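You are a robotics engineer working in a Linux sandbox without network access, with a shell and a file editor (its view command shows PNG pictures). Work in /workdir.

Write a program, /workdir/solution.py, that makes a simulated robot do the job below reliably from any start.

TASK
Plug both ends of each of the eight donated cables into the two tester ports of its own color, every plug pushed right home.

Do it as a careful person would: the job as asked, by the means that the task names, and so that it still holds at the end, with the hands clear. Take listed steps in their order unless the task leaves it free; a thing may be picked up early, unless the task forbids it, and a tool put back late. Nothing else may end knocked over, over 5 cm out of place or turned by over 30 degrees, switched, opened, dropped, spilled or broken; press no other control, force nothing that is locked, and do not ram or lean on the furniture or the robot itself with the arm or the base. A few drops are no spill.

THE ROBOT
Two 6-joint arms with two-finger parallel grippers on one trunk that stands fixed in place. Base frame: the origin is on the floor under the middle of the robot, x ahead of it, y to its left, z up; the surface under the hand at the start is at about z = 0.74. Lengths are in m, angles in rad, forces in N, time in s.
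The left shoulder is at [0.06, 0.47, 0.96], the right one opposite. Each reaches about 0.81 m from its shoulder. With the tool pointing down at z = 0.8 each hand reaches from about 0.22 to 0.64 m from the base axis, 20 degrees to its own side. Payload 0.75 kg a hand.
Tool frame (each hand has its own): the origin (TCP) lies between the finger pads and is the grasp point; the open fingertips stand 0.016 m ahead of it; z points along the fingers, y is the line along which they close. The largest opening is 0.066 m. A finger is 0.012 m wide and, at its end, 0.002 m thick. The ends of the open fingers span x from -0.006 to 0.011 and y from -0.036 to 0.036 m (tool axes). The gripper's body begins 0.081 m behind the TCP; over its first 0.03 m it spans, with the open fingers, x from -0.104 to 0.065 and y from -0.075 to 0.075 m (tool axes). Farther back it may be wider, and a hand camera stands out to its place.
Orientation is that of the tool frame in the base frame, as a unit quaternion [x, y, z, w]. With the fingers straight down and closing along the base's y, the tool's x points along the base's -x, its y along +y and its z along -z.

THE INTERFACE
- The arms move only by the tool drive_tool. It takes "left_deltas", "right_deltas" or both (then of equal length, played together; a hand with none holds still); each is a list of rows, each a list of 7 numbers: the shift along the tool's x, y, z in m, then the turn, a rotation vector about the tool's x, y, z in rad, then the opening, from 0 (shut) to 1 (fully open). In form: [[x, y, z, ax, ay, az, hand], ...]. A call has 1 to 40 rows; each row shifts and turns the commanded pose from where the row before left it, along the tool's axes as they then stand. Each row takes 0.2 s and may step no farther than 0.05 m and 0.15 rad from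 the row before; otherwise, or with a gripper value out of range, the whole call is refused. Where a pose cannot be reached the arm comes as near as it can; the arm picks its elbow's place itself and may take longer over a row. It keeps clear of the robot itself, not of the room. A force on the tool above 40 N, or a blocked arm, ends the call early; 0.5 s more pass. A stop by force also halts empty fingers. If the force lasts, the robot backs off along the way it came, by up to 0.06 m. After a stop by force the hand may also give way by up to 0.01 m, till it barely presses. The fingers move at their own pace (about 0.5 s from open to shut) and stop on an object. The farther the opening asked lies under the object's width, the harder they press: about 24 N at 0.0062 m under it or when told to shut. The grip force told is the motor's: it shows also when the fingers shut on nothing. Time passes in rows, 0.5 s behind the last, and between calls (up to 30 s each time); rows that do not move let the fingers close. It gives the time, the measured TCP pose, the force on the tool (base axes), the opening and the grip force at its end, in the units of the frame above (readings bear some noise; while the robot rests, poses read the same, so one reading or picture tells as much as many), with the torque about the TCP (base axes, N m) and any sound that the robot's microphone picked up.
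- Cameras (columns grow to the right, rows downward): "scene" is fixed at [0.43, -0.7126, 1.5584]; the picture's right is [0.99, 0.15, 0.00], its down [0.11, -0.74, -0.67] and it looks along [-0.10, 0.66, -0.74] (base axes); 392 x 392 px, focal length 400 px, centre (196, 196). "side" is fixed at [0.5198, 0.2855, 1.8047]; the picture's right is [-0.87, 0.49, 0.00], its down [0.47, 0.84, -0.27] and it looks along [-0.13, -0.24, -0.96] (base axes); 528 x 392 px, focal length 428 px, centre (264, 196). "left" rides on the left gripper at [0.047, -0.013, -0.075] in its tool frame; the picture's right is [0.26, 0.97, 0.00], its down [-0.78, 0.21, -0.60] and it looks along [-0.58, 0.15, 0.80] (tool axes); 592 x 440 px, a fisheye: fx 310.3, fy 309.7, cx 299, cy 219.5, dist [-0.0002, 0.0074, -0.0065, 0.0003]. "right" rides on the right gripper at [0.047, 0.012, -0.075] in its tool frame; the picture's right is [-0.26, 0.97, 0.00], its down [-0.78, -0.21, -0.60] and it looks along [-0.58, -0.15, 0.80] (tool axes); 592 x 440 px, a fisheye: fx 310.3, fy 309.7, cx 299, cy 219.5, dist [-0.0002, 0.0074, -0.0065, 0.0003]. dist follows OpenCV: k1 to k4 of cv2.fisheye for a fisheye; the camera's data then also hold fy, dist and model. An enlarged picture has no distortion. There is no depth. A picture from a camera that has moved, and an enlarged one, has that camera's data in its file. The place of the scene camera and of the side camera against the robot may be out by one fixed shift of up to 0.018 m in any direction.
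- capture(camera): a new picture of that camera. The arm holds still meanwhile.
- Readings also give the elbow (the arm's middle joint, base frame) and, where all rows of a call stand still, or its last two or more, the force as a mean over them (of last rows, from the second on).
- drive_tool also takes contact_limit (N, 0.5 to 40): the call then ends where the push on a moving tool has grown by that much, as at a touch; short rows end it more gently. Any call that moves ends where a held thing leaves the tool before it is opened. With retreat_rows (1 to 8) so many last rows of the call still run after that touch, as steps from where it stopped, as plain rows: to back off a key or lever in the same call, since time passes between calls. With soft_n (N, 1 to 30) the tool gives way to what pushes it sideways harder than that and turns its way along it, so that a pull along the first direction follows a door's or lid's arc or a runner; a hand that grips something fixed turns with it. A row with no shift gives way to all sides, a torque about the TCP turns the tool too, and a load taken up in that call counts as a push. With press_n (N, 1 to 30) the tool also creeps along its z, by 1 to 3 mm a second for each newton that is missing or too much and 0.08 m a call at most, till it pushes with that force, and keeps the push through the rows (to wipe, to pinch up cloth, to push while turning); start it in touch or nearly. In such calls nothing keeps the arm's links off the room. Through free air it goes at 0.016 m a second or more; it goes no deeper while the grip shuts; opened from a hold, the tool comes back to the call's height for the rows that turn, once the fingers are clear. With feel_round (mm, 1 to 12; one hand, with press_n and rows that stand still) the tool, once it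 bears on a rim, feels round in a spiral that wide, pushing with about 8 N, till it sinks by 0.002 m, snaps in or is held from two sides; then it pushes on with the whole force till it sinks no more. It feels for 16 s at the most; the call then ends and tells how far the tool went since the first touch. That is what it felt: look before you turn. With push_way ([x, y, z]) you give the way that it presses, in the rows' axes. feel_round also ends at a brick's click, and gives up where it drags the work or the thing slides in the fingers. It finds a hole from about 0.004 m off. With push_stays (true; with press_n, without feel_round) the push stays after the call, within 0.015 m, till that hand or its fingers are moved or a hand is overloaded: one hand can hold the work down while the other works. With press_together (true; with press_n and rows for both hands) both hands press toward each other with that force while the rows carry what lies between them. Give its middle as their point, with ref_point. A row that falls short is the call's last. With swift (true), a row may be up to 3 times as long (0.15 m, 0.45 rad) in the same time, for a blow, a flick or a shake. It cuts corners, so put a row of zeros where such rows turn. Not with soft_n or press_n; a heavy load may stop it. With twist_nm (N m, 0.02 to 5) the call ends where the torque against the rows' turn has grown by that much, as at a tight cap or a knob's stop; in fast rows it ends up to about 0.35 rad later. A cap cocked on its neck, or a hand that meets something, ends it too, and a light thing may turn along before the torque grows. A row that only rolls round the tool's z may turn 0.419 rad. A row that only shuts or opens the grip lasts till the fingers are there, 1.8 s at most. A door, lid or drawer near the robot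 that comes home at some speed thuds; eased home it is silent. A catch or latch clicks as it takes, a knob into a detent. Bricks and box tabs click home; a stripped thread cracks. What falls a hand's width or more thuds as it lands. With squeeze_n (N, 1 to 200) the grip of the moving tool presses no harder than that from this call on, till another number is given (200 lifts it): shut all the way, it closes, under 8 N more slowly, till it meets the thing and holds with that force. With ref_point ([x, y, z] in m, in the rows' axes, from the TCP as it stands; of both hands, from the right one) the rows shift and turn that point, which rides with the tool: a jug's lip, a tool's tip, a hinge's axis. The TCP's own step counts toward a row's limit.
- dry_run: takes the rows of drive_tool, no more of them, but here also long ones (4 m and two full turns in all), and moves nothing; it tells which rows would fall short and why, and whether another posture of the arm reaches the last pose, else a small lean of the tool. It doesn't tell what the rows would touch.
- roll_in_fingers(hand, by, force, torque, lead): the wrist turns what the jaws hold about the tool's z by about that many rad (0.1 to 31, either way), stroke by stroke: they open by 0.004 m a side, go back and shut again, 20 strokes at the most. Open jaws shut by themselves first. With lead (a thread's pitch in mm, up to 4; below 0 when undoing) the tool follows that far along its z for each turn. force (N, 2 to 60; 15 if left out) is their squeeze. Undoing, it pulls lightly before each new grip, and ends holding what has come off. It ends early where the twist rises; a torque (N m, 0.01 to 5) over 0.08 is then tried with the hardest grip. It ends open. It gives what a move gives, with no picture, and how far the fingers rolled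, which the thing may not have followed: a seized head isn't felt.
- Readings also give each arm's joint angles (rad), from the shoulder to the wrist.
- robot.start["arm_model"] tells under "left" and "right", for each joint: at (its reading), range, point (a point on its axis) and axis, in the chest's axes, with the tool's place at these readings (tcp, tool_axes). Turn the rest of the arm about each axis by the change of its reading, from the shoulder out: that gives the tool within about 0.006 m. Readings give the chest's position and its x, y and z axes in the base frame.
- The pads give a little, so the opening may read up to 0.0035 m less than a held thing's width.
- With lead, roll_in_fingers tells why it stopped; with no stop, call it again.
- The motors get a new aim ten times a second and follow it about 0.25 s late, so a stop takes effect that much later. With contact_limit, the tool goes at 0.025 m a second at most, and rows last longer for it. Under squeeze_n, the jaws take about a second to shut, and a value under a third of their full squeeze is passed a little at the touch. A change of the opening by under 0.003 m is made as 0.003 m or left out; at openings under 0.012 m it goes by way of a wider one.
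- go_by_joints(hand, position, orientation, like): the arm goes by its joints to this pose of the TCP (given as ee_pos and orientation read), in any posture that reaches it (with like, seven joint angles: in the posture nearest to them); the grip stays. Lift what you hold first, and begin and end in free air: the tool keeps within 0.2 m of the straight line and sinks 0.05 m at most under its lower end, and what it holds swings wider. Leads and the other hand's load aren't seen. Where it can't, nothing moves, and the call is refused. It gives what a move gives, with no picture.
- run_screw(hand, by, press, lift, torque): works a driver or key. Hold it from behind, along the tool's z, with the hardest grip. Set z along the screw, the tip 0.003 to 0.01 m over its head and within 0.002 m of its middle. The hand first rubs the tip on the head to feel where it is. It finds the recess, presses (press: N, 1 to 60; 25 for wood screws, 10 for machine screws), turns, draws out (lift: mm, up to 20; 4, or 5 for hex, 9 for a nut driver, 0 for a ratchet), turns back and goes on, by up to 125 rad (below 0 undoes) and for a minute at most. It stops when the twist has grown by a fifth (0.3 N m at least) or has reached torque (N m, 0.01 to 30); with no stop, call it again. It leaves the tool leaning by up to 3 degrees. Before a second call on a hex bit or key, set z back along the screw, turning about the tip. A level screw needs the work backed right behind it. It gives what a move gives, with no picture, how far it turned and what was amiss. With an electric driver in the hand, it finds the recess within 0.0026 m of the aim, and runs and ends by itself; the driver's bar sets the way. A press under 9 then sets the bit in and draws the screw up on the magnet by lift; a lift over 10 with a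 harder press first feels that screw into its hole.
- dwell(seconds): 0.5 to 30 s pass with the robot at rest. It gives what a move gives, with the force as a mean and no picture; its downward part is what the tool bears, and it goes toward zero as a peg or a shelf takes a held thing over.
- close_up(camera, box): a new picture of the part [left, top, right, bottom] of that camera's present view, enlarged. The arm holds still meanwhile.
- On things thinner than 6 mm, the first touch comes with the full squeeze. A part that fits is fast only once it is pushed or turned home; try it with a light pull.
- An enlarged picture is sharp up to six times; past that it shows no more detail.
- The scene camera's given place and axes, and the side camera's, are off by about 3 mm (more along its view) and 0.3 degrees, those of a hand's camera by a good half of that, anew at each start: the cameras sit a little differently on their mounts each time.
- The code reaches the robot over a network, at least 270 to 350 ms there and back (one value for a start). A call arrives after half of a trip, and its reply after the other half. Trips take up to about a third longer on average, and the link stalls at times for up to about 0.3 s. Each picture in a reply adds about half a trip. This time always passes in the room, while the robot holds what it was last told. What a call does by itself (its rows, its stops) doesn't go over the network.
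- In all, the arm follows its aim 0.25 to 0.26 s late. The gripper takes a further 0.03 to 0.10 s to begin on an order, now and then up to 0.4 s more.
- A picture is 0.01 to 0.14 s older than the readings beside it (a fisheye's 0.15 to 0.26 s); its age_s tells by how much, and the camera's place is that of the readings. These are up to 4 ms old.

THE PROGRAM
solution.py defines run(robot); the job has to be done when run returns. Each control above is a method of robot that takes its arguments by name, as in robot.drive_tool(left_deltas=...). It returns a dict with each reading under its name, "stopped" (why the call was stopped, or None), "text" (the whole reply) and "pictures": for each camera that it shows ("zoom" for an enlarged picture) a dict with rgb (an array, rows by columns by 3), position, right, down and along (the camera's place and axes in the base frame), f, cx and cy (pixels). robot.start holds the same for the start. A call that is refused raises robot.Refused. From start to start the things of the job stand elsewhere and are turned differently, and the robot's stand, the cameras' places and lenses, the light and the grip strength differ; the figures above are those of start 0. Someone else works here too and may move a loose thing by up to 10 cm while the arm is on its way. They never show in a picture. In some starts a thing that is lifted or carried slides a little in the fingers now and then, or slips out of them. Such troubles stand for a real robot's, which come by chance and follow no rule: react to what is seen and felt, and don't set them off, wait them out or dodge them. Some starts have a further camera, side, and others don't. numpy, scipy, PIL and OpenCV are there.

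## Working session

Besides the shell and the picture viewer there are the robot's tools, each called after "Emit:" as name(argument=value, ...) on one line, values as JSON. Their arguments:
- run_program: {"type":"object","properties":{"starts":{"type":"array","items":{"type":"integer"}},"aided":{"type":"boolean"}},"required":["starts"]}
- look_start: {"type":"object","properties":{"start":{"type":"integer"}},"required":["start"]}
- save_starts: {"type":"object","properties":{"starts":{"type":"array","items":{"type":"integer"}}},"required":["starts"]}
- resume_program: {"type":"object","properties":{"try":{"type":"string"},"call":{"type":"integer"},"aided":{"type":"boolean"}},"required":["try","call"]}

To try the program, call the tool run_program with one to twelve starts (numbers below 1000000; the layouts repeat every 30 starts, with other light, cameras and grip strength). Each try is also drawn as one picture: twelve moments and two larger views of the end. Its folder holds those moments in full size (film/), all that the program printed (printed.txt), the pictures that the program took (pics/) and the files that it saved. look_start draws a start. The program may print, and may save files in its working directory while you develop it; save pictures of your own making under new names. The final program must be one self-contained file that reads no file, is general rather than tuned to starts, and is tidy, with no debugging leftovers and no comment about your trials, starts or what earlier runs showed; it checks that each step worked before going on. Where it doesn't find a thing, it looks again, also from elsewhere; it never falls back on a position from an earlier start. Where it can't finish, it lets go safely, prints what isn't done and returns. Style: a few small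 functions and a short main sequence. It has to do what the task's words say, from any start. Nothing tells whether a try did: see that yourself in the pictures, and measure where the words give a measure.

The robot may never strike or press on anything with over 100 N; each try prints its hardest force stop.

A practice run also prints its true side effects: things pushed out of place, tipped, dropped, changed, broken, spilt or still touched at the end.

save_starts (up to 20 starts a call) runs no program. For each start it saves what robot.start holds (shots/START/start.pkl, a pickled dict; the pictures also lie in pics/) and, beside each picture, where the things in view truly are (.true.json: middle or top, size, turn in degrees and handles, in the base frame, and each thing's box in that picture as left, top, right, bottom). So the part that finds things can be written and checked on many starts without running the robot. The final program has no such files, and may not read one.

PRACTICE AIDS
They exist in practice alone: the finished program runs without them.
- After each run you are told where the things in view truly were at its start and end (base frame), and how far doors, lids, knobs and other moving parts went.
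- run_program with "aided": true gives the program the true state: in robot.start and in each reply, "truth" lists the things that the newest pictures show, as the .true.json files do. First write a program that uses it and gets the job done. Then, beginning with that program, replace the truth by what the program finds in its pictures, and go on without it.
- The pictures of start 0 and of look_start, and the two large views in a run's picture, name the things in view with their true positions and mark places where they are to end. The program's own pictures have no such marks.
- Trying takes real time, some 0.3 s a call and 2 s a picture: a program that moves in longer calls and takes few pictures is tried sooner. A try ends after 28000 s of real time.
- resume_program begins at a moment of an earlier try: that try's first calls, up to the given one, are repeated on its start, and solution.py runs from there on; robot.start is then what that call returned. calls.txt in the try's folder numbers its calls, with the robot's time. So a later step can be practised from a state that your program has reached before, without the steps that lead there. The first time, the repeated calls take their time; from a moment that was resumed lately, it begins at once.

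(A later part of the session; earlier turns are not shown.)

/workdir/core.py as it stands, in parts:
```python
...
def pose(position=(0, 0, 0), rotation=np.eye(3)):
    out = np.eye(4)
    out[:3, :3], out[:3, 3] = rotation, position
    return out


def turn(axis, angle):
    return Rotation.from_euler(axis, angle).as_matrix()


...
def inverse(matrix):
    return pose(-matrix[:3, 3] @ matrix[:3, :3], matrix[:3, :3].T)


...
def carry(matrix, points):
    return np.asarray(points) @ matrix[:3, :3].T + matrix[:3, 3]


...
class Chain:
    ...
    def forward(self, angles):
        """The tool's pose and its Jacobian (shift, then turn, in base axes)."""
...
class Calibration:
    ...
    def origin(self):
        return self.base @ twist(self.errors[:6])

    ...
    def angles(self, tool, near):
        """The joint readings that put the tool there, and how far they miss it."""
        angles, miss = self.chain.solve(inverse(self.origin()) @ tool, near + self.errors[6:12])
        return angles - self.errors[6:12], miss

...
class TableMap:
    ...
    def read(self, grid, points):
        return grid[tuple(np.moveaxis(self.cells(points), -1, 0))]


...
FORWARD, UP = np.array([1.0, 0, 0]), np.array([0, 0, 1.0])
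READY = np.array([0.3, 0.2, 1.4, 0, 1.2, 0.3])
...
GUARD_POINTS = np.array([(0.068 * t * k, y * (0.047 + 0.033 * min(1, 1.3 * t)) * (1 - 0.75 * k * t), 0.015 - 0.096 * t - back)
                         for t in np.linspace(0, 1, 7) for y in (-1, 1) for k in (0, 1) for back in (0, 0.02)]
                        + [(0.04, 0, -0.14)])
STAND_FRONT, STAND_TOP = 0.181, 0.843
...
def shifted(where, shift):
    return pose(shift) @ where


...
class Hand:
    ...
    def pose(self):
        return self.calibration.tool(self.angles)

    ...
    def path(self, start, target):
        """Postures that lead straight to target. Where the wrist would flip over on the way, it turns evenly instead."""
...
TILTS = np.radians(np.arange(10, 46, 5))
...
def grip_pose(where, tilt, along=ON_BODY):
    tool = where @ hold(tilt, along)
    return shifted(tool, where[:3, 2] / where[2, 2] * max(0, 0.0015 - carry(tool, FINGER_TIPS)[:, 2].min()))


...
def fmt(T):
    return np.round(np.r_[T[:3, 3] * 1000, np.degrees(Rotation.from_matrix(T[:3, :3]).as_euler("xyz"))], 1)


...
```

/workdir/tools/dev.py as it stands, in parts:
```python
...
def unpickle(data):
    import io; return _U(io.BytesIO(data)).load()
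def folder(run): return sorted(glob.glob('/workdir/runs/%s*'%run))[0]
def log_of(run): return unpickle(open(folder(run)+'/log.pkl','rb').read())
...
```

Emit:
run_program(starts=[58,59,60,62,63,38,69,61,64,70,71,96])

```text
start 58: the program ran to its end; ended at 1458 s after 907 calls; force stops 0; side effects: none; picture: runs/032_start58/film.png
truly, at the start (base frame, m): red cable middle [0.304, 0.165, 0.743]; red plug middle [0.406, 0.184, 0.745], turned -92.0 degrees; red plug middle [0.397, 0.14, 0.745], turned -92.0 degrees; blue cable middle [0.339, 0.253, 0.743]; blue plug middle [0.436, 0.265, 0.747], turned -97.0 degrees; blue plug middle [0.437, 0.219, 0.747], turned -97.0 degrees; yellow cable middle [0.298, 0.029, 0.743]; yellow plug middle [0.377, 0.091, 0.746], turned -68.0 degrees; yellow plug middle [0.394, 0.048, 0.746], turned -64.0 degrees; green cable middle [0.329, -0.114, 0.743]; green plug middle [0.424, -0.087, 0.746], turned -88.0 degrees; green plug middle [0.431, -0.132, 0.746], turned -88.0 degrees; orange cable middle [0.273, 0.0, 0.745]; orange plug middle [0.383, 0.006, 0.747], turned -98.0 degrees; orange plug middle [0.374, -0.039, 0.747], turned -102.0 degrees; white cable middle [0.357, -0.204, 0.743]
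truly, at the end (base frame, m): red cable middle [0.385, 0.243, 0.771]; red plug middle [0.48, 0.268, 0.792], turned -90.0 degrees; red plug middle [0.478, 0.223, 0.792], turned -89.0 degrees; blue cable middle [0.389, 0.153, 0.769]; blue plug middle [0.482, 0.178, 0.792], turned -90.0 degrees; blue plug middle [0.482, 0.132, 0.792], turned -90.0 degrees; yellow cable middle [0.388, 0.064, 0.775]; yellow plug middle [0.483, 0.088, 0.792], turned -90.0 degrees; yellow plug middle [0.482, 0.043, 0.792], turned -90.0 degrees; green cable middle [0.385, -0.022, 0.771]; green plug middle [0.48, -0.002, 0.792], turned -90.0 degrees; green plug middle [0.48, -0.048, 0.792], turned -90.0 degrees; orange cable middle [0.391, -0.126, 0.768]; orange plug middle [0.491, -0.092, 0.792], turned -90.0 degrees; orange plug middle [0.491, -0.137, 0.792], turned -90.0 degrees; white cable middle [0.388, -0.203, 0.778]

start 59: the program ran to its end; ended at 1574 s after 978 calls; force stops 0; side effects: none; picture: runs/032_start59/film.png
truly, at the start (base frame, m): red cable middle [0.314, 0.248, 0.743]; red plug middle [0.414, 0.216, 0.745], turned -120.0 degrees; red plug middle [0.382, 0.182, 0.745], turned -119.0 degrees; blue cable middle [0.271, 0.292, 0.745]; blue plug middle [0.366, 0.314, 0.747], turned -90.0 degrees; blue plug middle [0.373, 0.269, 0.747], turned -89.0 degrees; yellow cable middle [0.316, 0.124, 0.743]; yellow plug middle [0.418, 0.13, 0.746], turned -99.0 degrees; yellow plug middle [0.405, 0.087, 0.746], turned -99.0 degrees; green cable middle [0.353, -0.085, 0.743]; green plug middle [0.447, -0.089, 0.746], turned -99.0 degrees; green plug middle [0.446, -0.135, 0.746], turned -99.0 degrees; orange cable middle [0.326, 0.013,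 0.743]; orange plug middle [0.432, 0.046, 0.747], turned -84.0 degrees; orange plug middle [0.431, 0.0, 0.747], turned -84.0 degrees; white cable middle [0.258, -0.138, 0.743]
truly, at the end (base frame, m): red cable middle [0.385, 0.292, 0.771]; red plug middle [0.48, 0.317, 0.792], turned -90.0 degrees; red plug middle [0.479, 0.272, 0.792], turned -90.0 degrees; blue cable middle [0.389, 0.202, 0.769]; blue plug middle [0.482, 0.227, 0.792], turned -90.0 degrees; blue plug middle [0.482, 0.182, 0.792], turned -90.0 degrees; yellow cable middle [0.388, 0.114, 0.775]; yellow plug middle [0.483, 0.138, 0.792], turned -90.0 degrees; yellow plug middle [0.482, 0.092, 0.792], turned -90.0 degrees; green cable middle [0.387, 0.035, 0.771]; green plug middle [0.48, 0.048, 0.792], turned -90.0 degrees; green plug middle [0.48, 0.003, 0.792], turned -90.0 degrees; orange cable middle [0.39, -0.077, 0.768]; orange plug middle [0.49, -0.042, 0.792], turned -90.0 degrees; orange plug middle [0.491, -0.088, 0.792], turned -90.0 degrees; white cable middle [0.388, -0.154, 0.778]

start 60: the program ran to its end; ended at 1422 s after 892 calls; force stops 0; side effects: none; picture: runs/032_start60/film.png
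truly, at the start (base frame, m): red cable middle [0.286, 0.201, 0.743]; red plug middle [0.386, 0.23, 0.745], turned -86.0 degrees; red plug middle [0.382, 0.185, 0.745], turned -86.0 degrees; blue cable middle [0.327, 0.289, 0.743]; blue plug middle [0.396, 0.358, 0.747], turned -58.0 degrees; blue plug middle [0.425, 0.323, 0.747], turned -58.0 degrees; yellow cable middle [0.35, 0.147, 0.743]; yellow plug middle [0.447, 0.177, 0.746], turned -85.0 degrees; yellow plug middle [0.445, 0.132, 0.746], turned -85.0 degrees; green cable middle [0.306, -0.05, 0.743]; green plug middle [0.4, -0.025, 0.746], turned -88.0 degrees; green plug middle [0.408, -0.069, 0.746], turned -88.0 degrees; orange cable middle [0.302, 0.032, 0.743]; orange plug middle [0.41, 0.058, 0.747], turned -87.0 degrees; orange plug middle [0.406, 0.013, 0.747], turned -87.0 degrees; white cable middle [0.296, -0.175, 0.743]
truly, at the end (base frame, m): red cable middle [0.385, 0.292, 0.771]; red plug middle [0.48, 0.317, 0.792], turned -90.0 degrees; red plug middle [0.479, 0.272, 0.792], turned -90.0 degrees; blue cable middle [0.388, 0.201, 0.769]; blue plug middle [0.482, 0.227, 0.792], turned -90.0 degrees; blue plug middle [0.482, 0.182, 0.792], turned -90.0 degrees; yellow cable middle [0.389, 0.112, 0.774]; yellow plug middle [0.483, 0.138, 0.792], turned -91.0 degrees; yellow plug middle [0.483, 0.092, 0.792], turned -90.0 degrees; green cable middle [0.385, 0.027, 0.772]; green plug middle [0.48, 0.048, 0.792], turned -90.0 degrees; green plug middle [0.48, 0.003, 0.792], turned -90.0 degrees; orange cable middle [0.39, -0.075, 0.768]; orange plug middle [0.491, -0.043, 0.792], turned -90.0 degrees; orange plug middle [0.491, -0.088, 0.792], turned -90.0 degrees; white cable middle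 [0.388, -0.153, 0.772]

start 62: the program ran to its end; ended at 1476 s after 941 calls; force stops 1, the hardest at 40 N; side effects: none; picture: runs/032_start62/film.png
truly, at the start (base frame, m): red cable middle [0.394, 0.255, 0.743]; red plug middle [0.497, 0.263, 0.745], turned -98.0 degrees; red plug middle [0.484, 0.219, 0.745], turned -98.0 degrees; blue cable middle [0.322, 0.341, 0.743]; blue plug middle [0.417, 0.365, 0.747], turned -89.0 degrees; blue plug middle [0.423, 0.32, 0.747], turned -89.0 degrees; yellow cable middle [0.357, 0.163, 0.743]; yellow plug middle [0.458, 0.18, 0.746], turned -93.0 degrees; yellow plug middle [0.45, 0.136, 0.746], turned -93.0 degrees; green cable middle [0.368, -0.016, 0.743]; green plug middle [0.463, 0.007, 0.746], turned -90.0 degrees; green plug middle [0.468, -0.038, 0.746], turned -90.0 degrees; orange cable middle [0.313, 0.058, 0.743]; orange plug middle [0.424, 0.094, 0.747], turned -78.0 degrees; orange plug middle [0.411, 0.056, 0.747], turned -76.0 degrees; white cable middle [0.366, -0.118, 0.743]
truly, at the end (base frame, m): red cable middle [0.435, 0.345, 0.771]; red plug middle [0.53, 0.367, 0.792], turned -90.0 degrees; red plug middle [0.528, 0.322, 0.792], turned -90.0 degrees; blue cable middle [0.439, 0.249, 0.769]; blue plug middle [0.532, 0.277, 0.792], turned -90.0 degrees; blue plug middle [0.532, 0.232, 0.792], turned -90.0 degrees; yellow cable middle [0.437, 0.164, 0.774]; yellow plug middle [0.532, 0.188, 0.792], turned -90.0 degrees; yellow plug middle [0.532, 0.142, 0.792], turned -89.0 degrees; green cable middle [0.435, 0.078, 0.772]; green plug middle [0.53, 0.097, 0.792], turned -90.0 degrees; green plug middle [0.53, 0.053, 0.792], turned -91.0 degrees; orange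 cable middle [0.439, -0.026, 0.771]; orange plug middle [0.541, 0.008, 0.792], turned -91.0 degrees; orange plug middle [0.54, -0.038, 0.792], turned -90.0 degrees; white cable middle [0.439, -0.103, 0.775]

start 63: the program ran to its end; ended at 1570 s after 997 calls; force stops 2, the hardest at 41 N; side effects: none; picture: runs/032_start63/film.png
truly, at the start (base frame, m): red cable middle [0.329, 0.213, 0.743]; red plug middle [0.433, 0.222, 0.745], turned -97.0 degrees; red plug middle [0.42, 0.178, 0.745], turned -97.0 degrees; blue cable middle [0.345, 0.341, 0.743]; blue plug middle [0.441, 0.355, 0.747], turned -95.0 degrees; blue plug middle [0.443, 0.31, 0.747], turned -95.0 degrees; yellow cable middle [0.323, 0.098, 0.743]; yellow plug middle [0.417, 0.138, 0.746], turned -79.0 degrees; yellow plug middle [0.419, 0.093, 0.746], turned -79.0 degrees; green cable middle [0.285, -0.054, 0.743]; green plug middle [0.383, -0.058, 0.746], turned -106.0 degrees; green plug middle [0.375, -0.103, 0.746], turned -107.0 degrees; orange cable middle [0.27, 0.019, 0.743]; orange plug middle [0.379, 0.038, 0.747], turned -90.0 degrees; orange plug middle [0.373, -0.007, 0.747], turned -92.0 degrees; white cable middle [0.356, -0.161, 0.743]
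truly, at the end (base frame, m): red cable middle [0.385, 0.292, 0.769]; red plug middle [0.48, 0.317, 0.792], turned -90.0 degrees; red plug middle [0.479, 0.272, 0.791], turned -90.0 degrees; blue cable middle [0.387, 0.21, 0.771]; blue plug middle [0.482, 0.227, 0.792], turned -90.0 degrees; blue plug middle [0.482, 0.182, 0.791], turned -90.0 degrees; yellow cable middle [0.388, 0.114, 0.775]; yellow plug middle [0.483, 0.137, 0.792], turned -90.0 degrees; yellow plug middle [0.482, 0.092, 0.792], turned -89.0 degrees; green cable middle [0.385, 0.026, 0.773]; green plug middle [0.48, 0.048, 0.792], turned -90.0 degrees; green plug middle [0.48, 0.002, 0.792], turned -89.0 degrees; orange cable middle [0.193, 0.009, 0.742]; orange plug middle [0.296, 0.042, 0.748], turned -84.0 degrees; orange plug middle [0.301, 0.008, 0.748], turned -80.0 degrees; white cable middle [0.389, -0.154, 0.772]

start 38: the program ran to its end; ended at 1834 s after 1121 calls; force stops 3, the hardest at 41 N; side effects: none; picture: runs/032_start38/film.png
truly, at the start (base frame, m): red cable middle [0.305, 0.165, 0.743]; red plug middle [0.408, 0.17, 0.745], turned -100.0 degrees; red plug middle [0.394, 0.127, 0.745], turned -100.0 degrees; blue cable middle [0.263, 0.275, 0.743]; blue plug middle [0.36, 0.28, 0.747], turned -100.0 degrees; blue plug middle [0.358, 0.235, 0.747], turned -100.0 degrees; yellow cable middle [0.306, 0.073, 0.743]; yellow plug middle [0.406, 0.091, 0.746], turned -92.0 degrees; yellow plug middle [0.398, 0.046, 0.746], turned -92.0 degrees; green cable middle [0.335, -0.122, 0.743]; green plug middle [0.427, -0.088, 0.746], turned -83.0 degrees; green plug middle [0.438, -0.132, 0.746], turned -83.0 degrees; orange cable middle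 [0.318, -0.003, 0.743]; orange plug middle [0.429, 0.007, 0.747], turned -97.0 degrees; orange plug middle [0.418, -0.037, 0.747], turned -97.0 degrees; white cable middle [0.34, -0.228, 0.743]
truly, at the end (base frame, m): red cable middle [0.385, 0.242, 0.77]; red plug middle [0.48, 0.267, 0.792], turned -90.0 degrees; red plug middle [0.479, 0.222, 0.792], turned -90.0 degrees; blue cable middle [0.389, 0.151, 0.768]; blue plug middle [0.482, 0.178, 0.791], turned -90.0 degrees; blue plug middle [0.482, 0.132, 0.792], turned -90.0 degrees; yellow cable middle [0.389, 0.066, 0.771]; yellow plug middle [0.482, 0.088, 0.792], turned -90.0 degrees; yellow plug middle [0.483, 0.042, 0.791], turned -89.0 degrees; green cable middle [0.385, -0.023, 0.772]; green plug middle [0.48, -0.003, 0.792], turned -90.0 degrees; green plug middle [0.48, -0.047, 0.792], turned -90.0 degrees; orange cable middle [0.39, -0.123, 0.768]; orange plug middle [0.491, -0.092, 0.792], turned -90.0 degrees; orange plug middle [0.491, -0.138, 0.792], turned -90.0 degrees; white cable middle [0.389, -0.202, 0.773]

start 69: the program ran to its end; ended at 1765 s after 1105 calls; force stops 0; side effects: none; picture: runs/032_start69/film.png
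truly, at the start (base frame, m): red cable middle [0.35, 0.209, 0.743]; red plug middle [0.43, 0.277, 0.745], turned -59.0 degrees; red plug middle [0.433, 0.249, 0.745], turned -51.0 degrees; blue cable middle [0.418, 0.46, 0.743]; blue plug middle [0.511, 0.431, 0.747], turned -121.0 degrees; blue plug middle [0.493, 0.389, 0.747], turned -121.0 degrees; yellow cable middle [0.359, 0.154, 0.752]; yellow plug middle [0.464, 0.16, 0.748], turned 103.0 degrees; yellow plug middle [0.44, 0.146, 0.746], turned 68.0 degrees; green cable middle [0.351, -0.017, 0.745]; green plug middle [0.447, 0.011, 0.746], turned -87.0 degrees; green plug middle [0.448, -0.024, 0.746], turned -82.0 degrees; orange cable middle [0.341, 0.043, 0.745]; orange plug middle [0.426, 0.109, 0.747], turned -68.0 degrees; orange plug middle [0.451, 0.064, 0.747], turned -69.0 degrees; white cable middle [0.37, -0.077, 0.744]
truly, at the end (base frame, m): red cable middle [0.435, 0.342, 0.77]; red plug middle [0.53, 0.367, 0.792], turned -90.0 degrees; red plug middle [0.529, 0.322, 0.792], turned -90.0 degrees; blue cable middle [0.438, 0.254, 0.768]; blue plug middle [0.531, 0.278, 0.792], turned -91.0 degrees; blue plug middle [0.532, 0.232, 0.792], turned -89.0 degrees; yellow cable middle [0.441, 0.171, 0.788]; yellow plug middle [0.532, 0.187, 0.792], turned 90.0 degrees; yellow plug middle [0.533, 0.143, 0.792], turned 90.0 degrees; green cable middle [0.443, 0.047, 0.772]; green plug middle [0.53, 0.097, 0.792], turned -90.0 degrees; green plug middle [0.53, 0.052, 0.792], turned -89.0 degrees; orange cable middle [0.437, -0.027, 0.777]; orange plug middle [0.54, 0.008, 0.792], turned -91.0 degrees; orange plug middle [0.54, -0.038, 0.792], turned -90.0 degrees; white cable middle [0.454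, -0.045, 0.762]

start 61: the program ran to its end; ended at 1500 s after 921 calls; force stops 0; side effects: none; picture: runs/032_start61/film.png
truly, at the start (base frame, m): red cable middle [0.306, 0.306, 0.743]; red plug middle [0.401, 0.262, 0.745], turned -129.0 degrees; red plug middle [0.366, 0.231, 0.745], turned -125.0 degrees; blue cable middle [0.291, 0.316, 0.746]; blue plug middle [0.357, 0.388, 0.747], turned -57.0 degrees; blue plug middle [0.388, 0.353, 0.747], turned -57.0 degrees; yellow cable middle [0.342, 0.173, 0.743]; yellow plug middle [0.439, 0.204, 0.746], turned -85.0 degrees; yellow plug middle [0.437, 0.158, 0.746], turned -85.0 degrees; green cable middle [0.351, -0.038, 0.743]; green plug middle [0.443, -0.039, 0.746], turned -94.0 degrees; green plug middle [0.445, -0.085, 0.746], turned -94.0 degrees; orange cable middle [0.298, 0.098, 0.743]; orange plug middle [0.41, 0.106, 0.747], turned -97.0 degrees; orange plug middle [0.398, 0.062, 0.747], turned -97.0 degrees; white cable middle [0.282, -0.088, 0.743]
truly, at the end (base frame, m): red cable middle [0.385, 0.342, 0.771]; red plug middle [0.48, 0.367, 0.791], turned -90.0 degrees; red plug middle [0.479, 0.322, 0.792], turned -90.0 degrees; blue cable middle [0.388, 0.252, 0.769]; blue plug middle [0.481, 0.277, 0.792], turned -90.0 degrees; blue plug middle [0.482, 0.232, 0.792], turned -90.0 degrees; yellow cable middle [0.388, 0.164, 0.775]; yellow plug middle [0.483, 0.188, 0.792], turned -90.0 degrees; yellow plug middle [0.482, 0.142, 0.792], turned -89.0 degrees; green cable middle [0.389, 0.094, 0.773]; green plug middle [0.48, 0.098, 0.792], turned -90.0 degrees; green plug middle [0.48, 0.053, 0.792], turned -90.0 degrees; orange cable middle [0.389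, -0.028, 0.773]; orange plug middle [0.491, 0.007, 0.792], turned -90.0 degrees; orange plug middle [0.491, -0.038, 0.792], turned -90.0 degrees; white cable middle [0.388, -0.102, 0.774]

start 64: the program ran to its end; ended at 1390 s after 897 calls; force stops 0; side effects: none; picture: runs/032_start64/film.png
truly, at the start (base frame, m): red cable middle [0.323, 0.209, 0.747]; red plug middle [0.424, 0.217, 0.746], turned -100.0 degrees; red plug middle [0.416, 0.175, 0.746], turned -99.0 degrees; blue cable middle [0.367, 0.241, 0.743]; blue plug middle [0.432, 0.313, 0.747], turned -57.0 degrees; blue plug middle [0.463, 0.28, 0.747], turned -55.0 degrees; yellow cable middle [0.393, 0.184, 0.744]; yellow plug middle [0.497, 0.196, 0.746], turned -91.0 degrees; yellow plug middle [0.48, 0.153, 0.746], turned -94.0 degrees; green cable middle [0.377, -0.063, 0.743]; green plug middle [0.472, -0.042, 0.746], turned -91.0 degrees; green plug middle [0.477, -0.087, 0.746], turned -91.0 degrees; orange cable middle [0.368, 0.016, 0.743]; orange plug middle [0.478, 0.038, 0.747], turned -90.0 degrees; orange plug middle [0.472, -0.007, 0.747], turned -90.0 degrees; white cable middle [0.323, -0.161, 0.743]
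truly, at the end (base frame, m): red cable middle [0.435, 0.292, 0.771]; red plug middle [0.53, 0.317, 0.792], turned -90.0 degrees; red plug middle [0.529, 0.272, 0.792], turned -90.0 degrees; blue cable middle [0.438, 0.199, 0.768]; blue plug middle [0.532, 0.227, 0.792], turned -90.0 degrees; blue plug middle [0.532, 0.182, 0.792], turned -89.0 degrees; yellow cable middle [0.439, 0.112, 0.774]; yellow plug middle [0.533, 0.138, 0.792], turned -91.0 degrees; yellow plug middle [0.533, 0.092, 0.792], turned -90.0 degrees; green cable middle [0.435, 0.03, 0.77]; green plug middle [0.53, 0.048, 0.792], turned -90.0 degrees; green plug middle [0.53, 0.003, 0.791], turned -92.0 degrees; orange cable middle [0.44, -0.074, 0.769]; orange plug middle [0.541, -0.042, 0.792], turned -90.0 degrees; orange plug middle [0.541, -0.088, 0.792], turned -90.0 degrees; white cable middle [0.439, -0.152, 0.771]

start 70: the program ran to its end; ended at 1427 s after 922 calls; force stops 1, the hardest at 40 N; side effects: none; picture: runs/032_start70/film.png
truly, at the start (base frame, m): red cable middle [0.325, 0.057, 0.743]; red plug middle [0.406, 0.122, 0.745], turned -64.0 degrees; red plug middle [0.42, 0.078, 0.745], turned -64.0 degrees; blue cable middle [0.374, 0.221, 0.743]; blue plug middle [0.469, 0.244, 0.747], turned -90.0 degrees; blue plug middle [0.476, 0.199, 0.747], turned -90.0 degrees; yellow cable middle [0.406, 0.052, 0.748]; yellow plug middle [0.496, 0.09, 0.746], turned -76.0 degrees; yellow plug middle [0.502, 0.044, 0.746], turned -76.0 degrees; green cable middle [0.389, -0.139, 0.743]; green plug middle [0.487, -0.135, 0.746], turned -101.0 degrees; green plug middle [0.484, -0.18, 0.746], turned -101.0 degrees; orange cable middle [0.358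, -0.068, 0.743]; orange plug middle [0.466, -0.039, 0.747], turned -86.0 degrees; orange plug middle [0.463, -0.084, 0.747], turned -86.0 degrees; white cable middle [0.325, -0.236, 0.743]
truly, at the end (base frame, m): red cable middle [0.435, 0.192, 0.77]; red plug middle [0.53, 0.218, 0.792], turned -90.0 degrees; red plug middle [0.529, 0.173, 0.791], turned -90.0 degrees; blue cable middle [0.438, 0.103, 0.769]; blue plug middle [0.532, 0.127, 0.792], turned -90.0 degrees; blue plug middle [0.532, 0.082, 0.792], turned -89.0 degrees; yellow cable middle [0.44, 0.021, 0.776]; yellow plug middle [0.533, 0.038, 0.792], turned -90.0 degrees; yellow plug middle [0.533, -0.007, 0.792], turned -90.0 degrees; green cable middle [0.435, -0.073, 0.772]; green plug middle [0.53, -0.052, 0.792], turned -90.0 degrees; green plug middle [0.53, -0.097, 0.792], turned -90.0 degrees; orange cable middle [0.44, -0.175, 0.768]; orange plug middle [0.54, -0.142, 0.792], turned -90.0 degrees; orange plug middle [0.541, -0.187, 0.792], turned -90.0 degrees; white cable middle [0.439, -0.252, 0.774]

start 71: the program ran to its end; ended at 1860 s after 1095 calls; force stops 0; side effects: none; picture: runs/032_start71/film.png
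truly, at the start (base frame, m): red cable middle [0.25, 0.228, 0.743]; red plug middle [0.353, 0.238, 0.745], turned -97.0 degrees; red plug middle [0.341, 0.194, 0.745], turned -97.0 degrees; blue cable middle [0.354, 0.285, 0.743]; blue plug middle [0.451, 0.296, 0.747], turned -97.0 degrees; blue plug middle [0.452, 0.251, 0.747], turned -97.0 degrees; yellow cable middle [0.344, 0.152, 0.743]; yellow plug middle [0.445, 0.134, 0.746], turned -114.0 degrees; yellow plug middle [0.421, 0.095, 0.746], turned -114.0 degrees; green cable middle [0.339, -0.084, 0.743]; green plug middle [0.435, -0.062, 0.746], turned -91.0 degrees; green plug middle [0.44, -0.107, 0.746], turned -91.0 degrees; orange cable middle [0.294, 0.046, 0.743]; orange plug middle [0.405, 0.049, 0.747], turned -100.0 degrees; orange plug middle [0.392, 0.006, 0.747], turned -100.0 degrees; white cable middle [0.266, -0.143, 0.744]
truly, at the end (base frame, m): red cable middle [0.385, 0.294, 0.771]; red plug middle [0.48, 0.317, 0.792], turned -90.0 degrees; red plug middle [0.479, 0.272, 0.792], turned -90.0 degrees; blue cable middle [0.389, 0.204, 0.769]; blue plug middle [0.482, 0.227, 0.792], turned -90.0 degrees; blue plug middle [0.482, 0.182, 0.792], turned -90.0 degrees; yellow cable middle [0.388, 0.111, 0.776]; yellow plug middle [0.483, 0.138, 0.792], turned -90.0 degrees; yellow plug middle [0.483, 0.093, 0.792], turned -90.0 degrees; green cable middle [0.385, 0.025, 0.772]; green plug middle [0.48, 0.047, 0.792], turned -90.0 degrees; green plug middle [0.48, 0.002, 0.792], turned -90.0 degrees; orange cable middle [0.39, -0.076, 0.768]; orange plug middle [0.491, -0.043, 0.792], turned -90.0 degrees; orange plug middle [0.49, -0.088, 0.792], turned -90.0 degrees; white cable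 middle [0.388, -0.153, 0.777]

start 96: the program ran to its end; ended at 1758 s after 1105 calls; force stops 0; side effects: none; picture: runs/032_start96/film.png
truly, at the start (base frame, m): red cable middle [0.329, 0.136, 0.744]; red plug middle [0.423, 0.173, 0.745], turned -74.0 degrees; red plug middle [0.428, 0.128, 0.745], turned -74.0 degrees; blue cable middle [0.25, 0.178, 0.743]; blue plug middle [0.345, 0.201, 0.747], turned -90.0 degrees; blue plug middle [0.352, 0.156, 0.747], turned -90.0 degrees; yellow cable middle [0.314, 0.061, 0.743]; yellow plug middle [0.413, 0.083, 0.746], turned -90.0 degrees; yellow plug middle [0.408, 0.038, 0.746], turned -90.0 degrees; green cable middle [0.343, -0.157, 0.744]; green plug middle [0.439, -0.134, 0.746], turned -89.0 degrees; green plug middle [0.443, -0.178, 0.746], turned -90.0 degrees; orange cable middle [0.295, -0.012, 0.743]; orange plug middle [0.406, 0.003, 0.747], turned -94.0 degrees; orange plug middle [0.397, -0.042, 0.747], turned -94.0 degrees; white cable middle [0.289, -0.206, 0.743]
truly, at the end (base frame, m): red cable middle [0.386, 0.254, 0.771]; red plug middle [0.48, 0.267, 0.792], turned -90.0 degrees; red plug middle [0.479, 0.222, 0.791], turned -90.0 degrees; blue cable middle [0.388, 0.152, 0.768]; blue plug middle [0.482, 0.177, 0.792], turned -90.0 degrees; blue plug middle [0.481, 0.132, 0.792], turned -90.0 degrees; yellow cable middle [0.388, 0.064, 0.774]; yellow plug middle [0.482, 0.087, 0.792], turned -90.0 degrees; yellow plug middle [0.483, 0.043, 0.792], turned -91.0 degrees; green cable middle [0.395, -0.06, 0.768]; green plug middle [0.48, -0.004, 0.792], turned -86.0 degrees; green plug middle [0.48, -0.049, 0.792], turned -86.0 degrees; orange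 cable middle [0.392, -0.131, 0.769]; orange plug middle [0.491, -0.093, 0.792], turned -90.0 degrees; orange plug middle [0.491, -0.138, 0.792], turned -90.0 degrees; white cable middle [0.373, -0.169, 0.756]
```

```bash
cd /workdir && python3 tools/sum.py 032; python3 - <<'E'
import sys; sys.path[:0]=['/workdir','/workdir/tools']
from dev import *
from collections import Counter
c=Counter()
for r in glob.glob('/workdir/runs/032*'):
    for k,v in log_of(r.split('/')[-1])['texts'].items(): c[k]+=len(v)
for k,n in c.most_common(): print(n,k)
E
```

```text
start38 real 2730 ['cpu 68'] {'clear': 6, 'moves': 10, 'insert': 17, 'snap': 16, 'press': 4, 'spread': 3} OK
      pur@497:the fingers missed the plug ; pin@966:the arm fell short ; pin@996:there is no place to lay the plug 
start58 real 2256 ['cpu 52'] {'clear': 5, 'moves': 7, 'insert': 16, 'snap': 16, 'wait': 1, 'spread': 1, 'press': 1} OK
      
start59 real 2359 ['cpu 55'] {'clear': 7, 'moves': 10, 'insert': 16, 'snap': 16, 'spread': 1, 'press': 2} OK
      
start60 real 2111 ['cpu 48'] {'clear': 5, 'moves': 7, 'insert': 16, 'snap': 16, 'wait': 1, 'spread': 2} OK
      
start61 real 2292 ['cpu 51'] {'clear': 7, 'moves': 8, 'insert': 16, 'snap': 16, 'spread': 1, 'press': 1} OK
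      
start62 real 2197 ['cpu 50'] {'clear': 6, 'moves': 8, 'insert': 16, 'snap': 15, 'press': 1} OK
      
start63 real 2211 ['cpu 63'] {'clear': 6, 'moves': 10, 'insert': 26, 'snap': 14, 'spread': 3} NOT DONE orange-l orange-r
      pin@324:the fingers missed the plug ; ora@803:the arm fell short  x8; ora@951:stopped in row 9 (right hand): the; ora@959:the arm fell short  x2; ora@985:stopped in row 9 (right hand): the
start64 real 2133 ['cpu 50'] {'clear': 4, 'moves': 6, 'insert': 16, 'snap': 16, 'wait': 1, 'spread': 2, 'press': 2} OK
      
start69 real 2706 ['cpu 79'] {'clear': 4, 'moves': 11, 'insert': 17, 'spread': 5, 'snap': 16} NOT DONE white-r
      red@38:stopped in row 11 (left hand): the; whi@702:the fingers missed the plug ; whi@717:the plug is out of reach  x11
start70 real 2195 ['cpu 52'] {'clear': 5, 'moves': 8, 'insert': 16, 'snap': 16, 'wait': 2, 'spread': 1, 'press': 1} OK
      whi@402:the fingers missed the plug 
start71 real 2746 ['cpu 65'] {'clear': 7, 'moves': 12, 'insert': 16, 'snap': 16, 'spread': 1, 'press': 3} OK
      
start96 real 2632 ['cpu 80'] {'clear': 6, 'moves': 10, 'insert': 15, 'snap': 14, 'spread': 1, 'press': 2} NOT DONE white-l
      whi@737:the plug is out of reach  x12
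Counter({'the plug is out of reach ': 23, 'the arm fell short ': 11, 'the fingers missed the plug ': 4, 'stopped in row 9 (right hand):': 2, 'there is no place to lay the p': 1, 'stopped in row 11 (left hand):': 1})
9000 time_s: 
9000 left_ee_pos: 
9000 left_orientation: 
9000 left_force: 
9000 left_torque: 
9000 left_width: 
9000 left_grasp_force: 
9000 left_joint angles: 
9000 left_elbow: 
9000 right_ee_pos: 
9000 right_orientation: 
9000 right_force: 
9000 right_torque: 
9000 right_width: 
9000 right_grasp_force: 
9000 right_joint angles: 
9000 right_elbow: 
9000 chest position: 
9000 chest axes: 
5033 right joints allow a turn about the tool's z of: 
3967 left joints allow a turn about the tool's z of: 
1312 stops so far: the hardest at N
646 left_mean force: 
646 right_mean force: 
190 heard: snap
5 stopped in row (right hand): the force on the tool passed its limit at N (the readings are from after the stop); the commanded pose is now the measure
2 heard: pop
2 stopped in row (right hand): the force on the tool passed its limit at N (the readings are from after the stop) (hand on the robot's body); the comman
1 stopped in row (left hand): the held thing left the tool; the commanded pose is now the measured one
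```

```bash
cd /workdir && cat tools/brief.py; python3 tools/brief.py 032_start63 600 1000 | cut -c1-260
```

```text
import sys,re,glob
f=sorted(glob.glob('/workdir/runs/%s*'%sys.argv[1]))[0]+'/printed.txt'
lo=int(sys.argv[2]) if len(sys.argv)>2 else 0; hi=int(sys.argv[3]) if len(sys.argv)>3 else 99999
skip=('fits','at grip','near') if len(sys.argv)<5 else ()
call=0
for l in open(f):
    l=l.rstrip()
    m=re.search(r'call (\d+) real',l)
    if m: call=int(m.group(1)); l=l[:l.index(' real')]
    if not l or not lo<=call<=hi or l.strip().startswith(skip): continue
    if l.startswith('  push') and skip:
        t=l.split()[1:]
        if len(t)>7: l='  push '+' '.join(t[:2]+['..%d..'%len(t)]+t[-4:])
    print(re.sub(r'\s+',' ',l).replace('[ ','[').replace('Port(colour=','P(').replace('side=','')[:260])
green t=969 call 616
 survey 2 gre(-109 -79 -59) ora(-205 61 7) ora(-201 25 7)
 inspect video [-110.3 -76.8 5.9 -0. 0. -62.2] share 0.96
 insert P(3, -1) right effort 38 tilt 45 roll 0
 width 19.8 of 21.0 along -2.0 gaps [12. 12.]
 measure [-0.3 -0.1 0.3 -0. -0.5 0. ] share 0.51
 measure [-0.5 -0.2 -0.6 -0. 0. 0. ] share 0.55
 push 0.1,1.2,0.1@0/12 0.4,1.7,0.0@0/7 ..22.. 6.1,2.9,-0.4@25/19 6.8,2.4,0.2@27/19 9.5,2.3,0.2@28/21 SNAP
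green t=1061 call 670
 port 1 [0.5 0.6 -0.4 -0. -1.2 -0.3] share 0.33
 port -1 [0.5 -0.1 -0.1 0. -0.2 0.2] share 0.31
white t=1069 call 674
 survey 2 ora(-199 27 15) ora(-205 61 7) whi(-41 -125 0) whi(-37 -171 -7)
 spread
 inspect USB-C [-45.3 -124.2 5.1 0. -0. -4. ] share 0.94
 to [-125. -80. 0.] right tilt 22 skew 0
 width 12.9 of 14.0 along -2.0 gaps [12. 12.]
white t=1100 call 690
 survey 2 ora(-200 26 7) ora(-206 61 7) whi(-113 -73 37) whi(-44 -169 7)
 inspect USB-C [-46.7 -168.9 5.1 0. -0. 6.3] share 0.94
 to [-145. -160. 0.] right tilt 40 skew 22
 width 12.9 of 14.0 along -2.0 gaps [12. 12.]
white t=1128 call 706
 survey 2 ora(-199 27 15) ora(-206 61 7) whi(-120 -71 7) whi(-130 -159 -7)
 inspect USB-C [-134.6 -158. 5.1 0. -0. -10.4] share 0.94
 insert P(5, -1) right effort 26 tilt 25 roll 0
 width 12.9 of 14.0 along -2.0 gaps [12. 12.]
 measure [-0.2 -0.2 0.1 -0. -0.4 0. ] share 0.37
 measure [0. 0.3 -0.1 0. -0.4 -0. ] share 0.37
 push -1.5,0.6,-0.3@0/8 -0.4,0.8,-0.4@0/11 ..20.. 2.8,2.5,-0.9@15/22 2.8,2.3,-1.0@15/22w 6.3,2.0,-0.2@15/21 SNAP
white t=1205 call 757
 survey 2 ora(-199 27 15) ora(-206 61 7) whi(-99 -60 52)
 inspect USB-C [-101.4 -61.4 5.1 0. -0. 53.4] share 0.94
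 insert P(5, 1) right effort 28 tilt 29 roll 0
 width 12.7 of 14.0 along -2.0 gaps [12. 12.]
 measure [-0.7 0.2 -0.1 0. -0.2 0. ] share 0.38
 measure [0.3 -0.1 0.1 -0. 0. 0. ] share 0.38
 push -1.7,0.8,-0.1@0/9 -1.3,1.0,-0.0@0/11 ..17.. 2.0,1.7,-0.7@10/19 3.6,1.8,-0.5@10/13 4.9,1.4,-0.1@10/17 SNAP
white t=1271 call 800
 port 1 [-0.9 0. -0.6 0. -2.4 0.4] share 0.30
 port -1 [-0.1 -0.1 -0.5 -0. -2.2 -0.4] share 0.32
orange t=1273 call 803
 missed by 9 804
 survey 2 ora(-205 61 7) ora(-200 25 7)
 inspect large jack [-203.3 26.4 7.4 -0. -0. 9.7] share 0.92
 insert P(4, -1) right effort 29 tilt 40 roll 0
 missed by 30 811
 SETBACK the arm fell short
orange t=1290 call 813
 port 1 [0. 0. 0. 0. 0. 0.] share 0.00
 port -1 [0. 0. 0. 0. 0. 0.] share 0.00
 survey 2 ora(-205 61 7) ora(-203 25 7)
 inspect large jack [-203. 26.5 7.4 -0. -0. 9.7] share 0.93
 insert P(4, -1) right effort 29 tilt 40 roll 0
 missed by 30 824
 SETBACK the arm fell short
orange t=1308 call 826
 port 1 [0. 0. 0. 0. 0. 0.] share 0.00
 port -1 [0. 0. 0. 0. 0. 0.] share 0.00
 survey 2 ora(-206 61 7) ora(-201 25 7)
 inspect large jack [-203.2 26.4 7.4 -0. -0. 9.7] share 0.93
 insert P(4, -1) right effort 29 tilt 40 roll 0
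 missed by 30 837
 SETBACK the arm fell short
orange t=1327 call 839
 missed by 10 840
 port 1 [0. 0. 0. 0. 0. 0.] share 0.00
 port -1 [0. 0. 0. 0. 0. 0.] share 0.00
 survey 2 ora(-204 61 7) ora(-203 25 7)
 inspect large jack [-203.1 26.3 7.4 -0. -0. 9.7] share 0.93
 insert P(4, -1) right effort 29 tilt 40 roll 0
 missed by 30 850
 SETBACK the arm fell short
red t=1346 call 852
 missed by 9 854
 port 1 [0.3 0.2 -0.3 0. -1.2 -0. ] share 0.29
 port -1 [0.7 0.2 -0.8 -0. -3. -0.1] share 0.28
blue t=1352 call 856
 port 1 [-0.3 0.2 -0.3 -0. -0.6 -0.6] share 0.33
 port -1 [-0.2 0.1 -0.6 -0. -1.6 0.3] share 0.30
yellow t=1355 call 859
 port 1 [0.6 0.4 -0. 0. -1.3 -0.3] share 0.26
 port -1 [0.2 0.2 0. -0. -1.1 0.7] share 0.28
pink t=1358 call 862
 port 1 [-0.1 0.4 0. -0. -0.2 -0.3] share 0.30
 port -1 [-0.5 0.1 -0.3 -0. -2.1 0.1] share 0.28
purple t=1366 call 866
 port 1 [0.6 0.2 -0.1 -0. -1.7 -0.2] share 0.28
 port -1 [1. 0. 0.2 -0. -0.3 1.4] share 0.27
green t=1369 call 869
 port 1 [0.4 0.6 -0.4 -0. -1.3 -0.5] share 0.33
 port -1 [0.4 -0.1 -0.1 0. -0.3 0.2] share 0.38
white t=1376 call 873
 port 1 [-0.4 0.2 -0.6 0. -2.6 -0.5] share 0.30
 port -1 [0.5 0.3 -0.6 -0. -2.3 0.5] share 0.31
orange t=1385 call 877
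 survey 2 ora(-205 61 7) ora(-200 25 7)
 inspect large jack [-203.3 26.6 7.4 -0. -0. 9.7] share 0.93
 insert P(4, -1) right effort 29 tilt 40 roll 0
 missed by 31 885
 SETBACK the arm fell short
orange t=1402 call 887
 missed by 13 888
 port 1 [0. 0. 0. 0. 0. 0.] share 0.00
 port -1 [0. 0. 0. 0. 0. 0.] share 0.00
 survey 2 ora(-205 61 7) ora(-204 25 7)
 inspect large jack [-203.3 26.2 7.4 -0. -0. 9.7] share 0.93
 insert P(4, -1) right effort 29 tilt 40 roll 0
 missed by 29 898
 SETBACK the arm fell short
orange t=1421 call 900
 port 1 [0. 0. 0. 0. 0. 0.] share 0.00
 port -1 [0. 0. 0. 0. 0. 0.] share 0.00
 survey 2 ora(-204 62 7) ora(-203 25 7)
 inspect large jack [-203.3 26.4 7.4 -0. -0. 9.7] share 0.93
 insert P(4, -1) right effort 29 tilt 40 roll 0
 missed by 29 911
 SETBACK the arm fell short
orange t=1440 call 913
 port 1 [0. 0. 0. 0. 0. 0.] share 0.00
 port -1 [0. 0. 0. 0. 0. 0.] share 0.00
 survey 2 ora(-206 61 7) ora(-203 25 7)
 inspect large jack [-203.3 26.6 7.4 -0. -0. 9.7] share 0.93
 insert P(4, -1) right effort 29 tilt 40 roll 0
 missed by 31 924
 SETBACK the arm fell short
red t=1459 call 926
 missed by 8 927
 port 1 [-0.1 0.1 -0.4 0. -1.1 0.2] share 0.29
 port -1 [0.3 0.1 -0.8 -0. -2.8 -0.1] share 0.28
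blue t=1466 call 930
 port 1 [-0.5 0.3 -0.2 -0. -0.5 -0.8] share 0.33
 port -1 [-0.5 0.2 -0.4 -0. -1.5 0.2] share 0.39
yellow t=1469 call 933
 port 1 [0.4 0.3 0. -0. -0.9 -0.6] share 0.26
 port -1 [-0.1 0.2 0.1 -0. -0.8 0.3] share 0.28
pink t=1472 call 936
 port 1 [-0.1 0.4 -0. -0. -0.2 -0.2] share 0.30
 port -1 [-0.5 0.1 -0.2 -0. -2.1 0.1] share 0.28
purple t=1479 call 940
 port 1 [0.2 0.3 -0.1 -0. -1.6 -0.3] share 0.28
 port -1 [0.6 0.1 0.2 -0. -0.1 0.5] share 0.26
green t=1482 call 943
 port 1 [0.6 0.7 -0.4 0. -1.3 -0.1] share 0.33
 port -1 [0.4 -0. 0.1 0. 0. 0.2] share 0.38
white t=1490 call 947
 port 1 [-0.4 0.2 -0.6 0. -2.5 -0.1] share 0.36
 port -1 [0.5 0.2 -0.6 -0. -2.2 0.6] share 0.31
orange t=1498 call 951
 survey 2 ora(-205 61 7) ora(-201 25 7)
 inspect large jack [-203.1 26.6 7.4 -0. -0. 9.7] share 0.93
 insert P(4, -1) right effort 29 tilt 45 roll 0
 SETBACK stopped in row 9 (right hand): the force on the tool passed its limit at 41 N (the readings are from after the stop) (hand on the robot's body); the commanded pose is now the measured one
orange t=1512 call 959
 missed by 11 960
 port 1 [0. 0. 0. 0. 0. 0.] share 0.00
 port -1 [0. 0. 0. 0. 0. 0.] share 0.00
 survey 2 ora(-204 61 7) ora(-204 25 7)
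 inspect large jack [-203.2 26.4 7.4 -0. -0. 9.7] share 0.93
 insert P(4, -1) right effort 29 tilt 40 roll 0
 missed by 30 970
 SETBACK the arm fell short
orange t=1531 call 972
 port 1 [0. 0. 0. 0. 0. 0.] share 0.00
 port -1 [0. 0. 0. 0. 0. 0.] share 0.00
 survey 2 ora(-204 61 7) ora(-201 25 7)
 inspect large jack [-203.3 26.4 7.4 -0. -0. 9.7] share 0.93
 insert P(4, -1) right effort 29 tilt 40 roll 0
 missed by 31 983
 SETBACK the arm fell short
orange t=1550 call 985
 port 1 [0. 0. 0. 0. 0. 0.] share 0.00
 port -1 [0. 0. 0. 0. 0. 0.] share 0.00
 survey 2 ora(-205 61 7) ora(-200 25 7)
 inspect large jack [-203. 26.3 7.4 -0. -0. 9.7] share 0.92
 insert P(4, -1) right effort 29 tilt 45 roll 0
 SETBACK stopped in row 9 (right hand): the force on the tool passed its limit at 40 N (the readings are from after the stop) (hand on the robot's body); the commanded pose is now the measured one
 missed by 9 997
Not done: the orange plug in the left port isn't home.
Not done: the orange plug in the right port isn't home.
cpu 63
```

```bash
cd /workdir && cat > /tmp/t17.py <<'E'
import sys; sys.path[:0]=['/workdir','/workdir/tools']
from dev import *
from core import *
import zlib
np.set_printoptions(precision=3,suppress=True,linewidth=200)
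run='032_start63'
b=unpickle(zlib.decompress(open(folder(run)+'/state_803.z','rb').read()))
h=b.hands[1]
D=log_of(run)['drives']
def margin(read):
    x,_,z=carry(read,GUARD_POINTS).T
    return 1000*np.maximum(x-STAND_FRONT,z-STAND_TOP).min()
print(fmt(h.calibration.origin()),h.calibration.errors[6:12])
for d in D:
    if d['call'] in (808,810,811,812,957,958,959,991,992):
        r=h.chain.forward(d['angles'])[0]; a=h.chain.forward(d['aim'])[0]
        print(d['call'],d['rows'],'read',fmt(r),'%.0f'%margin(r),'aim',fmt(a),'%.0f'%margin(a),'true',fmt(d['pose']),d['wrench'][:3],d['stopped'] and 'STOP')
where=pose([-0.2033,0.0264,0.0074],turn('z',np.radians(9.7)))
for t in TILTS:
    tool=grip_pose(where,t)
    out=[]
    for T in (tool,tool@pose([0,0,-0.028]),shifted(tool@pose([0,0,-0.028]),0.03*UP)):
        ang=h.calibration.angles(T,READY)[0]
        out.append((margin(h.chain.forward(ang)[0]),margin(inverse(h.calibration.origin())@T)))
    print(np.degrees(t),np.round(out).tolist())
E
python3 /tmp/t17.py
```

```text
[-493.4   25.4 -744.    -0.     0.    -2.1] [ 0.057  0.002 -0.008 -0.068 -0.066 -0.009]
808 7 read [ 283.2  -17.2  822.1 -177.4   10.6 -175.7] 33 aim [ 281.1  -19.   819.7 -177.2   10.4 -176. ] 31 true [-221.9   23.2   82.5 -179.5   15.1 -171.9] [0.  1.  3.2] None
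811 8 read [ 294.8  -14.9  808.7  179.7   40.5 -176.4] -2 aim [ 288.5  -23.4  779.6 -177.8   38.6 -175.3] -10 true [-223.    31.9   69.5  177.5   42.1 -171.5] [ -3.2 -15.   30.5] None
812 3 read [ 295.8  -13.7  808.6  179.1   40.5 -177.2] -2 aim [ 288.5  -23.4  779.6 -177.8   38.6 -175.3] -10 true [-222.    33.1   69.4  176.8   42.1 -172.2] [ -2.1 -12.3  28.5] None
959 9 read [ 296.8  -15.1  820.8  179.    46.1 -177.7] -1 aim [ 296.8  -15.1  820.8  179.    46.1 -177.7] -1 true [-222.3   32.3   81.2  176.8   47.3 -172.7] [1.9 0.4 2.4] STOP
991 6 read [ 349.7  -77.6  934.  -179.2   -5.5  177.6] 136 aim [ 350.9  -78.1  932.8 -179.    -5.7  177.6] 138 true [-149.1  -44.4  190.4  179.7   -0.   179.8] [-7.  -8.3 -1.5] None
10.0 [[40.0, 21.0], [37.0, 19.0], [48.0, 34.0]]
14.999999999999998 [[32.0, 12.0], [28.0, 10.0], [41.0, 27.0]]
20.0 [[25.0, 5.0], [21.0, 2.0], [32.0, 20.0]]
25.0 [[19.0, -2.0], [10.0, -6.0], [21.0, 12.0]]
29.999999999999996 [[15.0, -8.0], [1.0, -12.0], [11.0, 4.0]]
35.0 [[11.0, -14.0], [-5.0, -18.0], [5.0, -2.0]]
40.0 [[6.0, -18.0], [-10.0, -24.0], [1.0, -9.0]]
45.0 [[-0.0, -22.0], [-14.0, -36.0], [-8.0, -20.0]]
```

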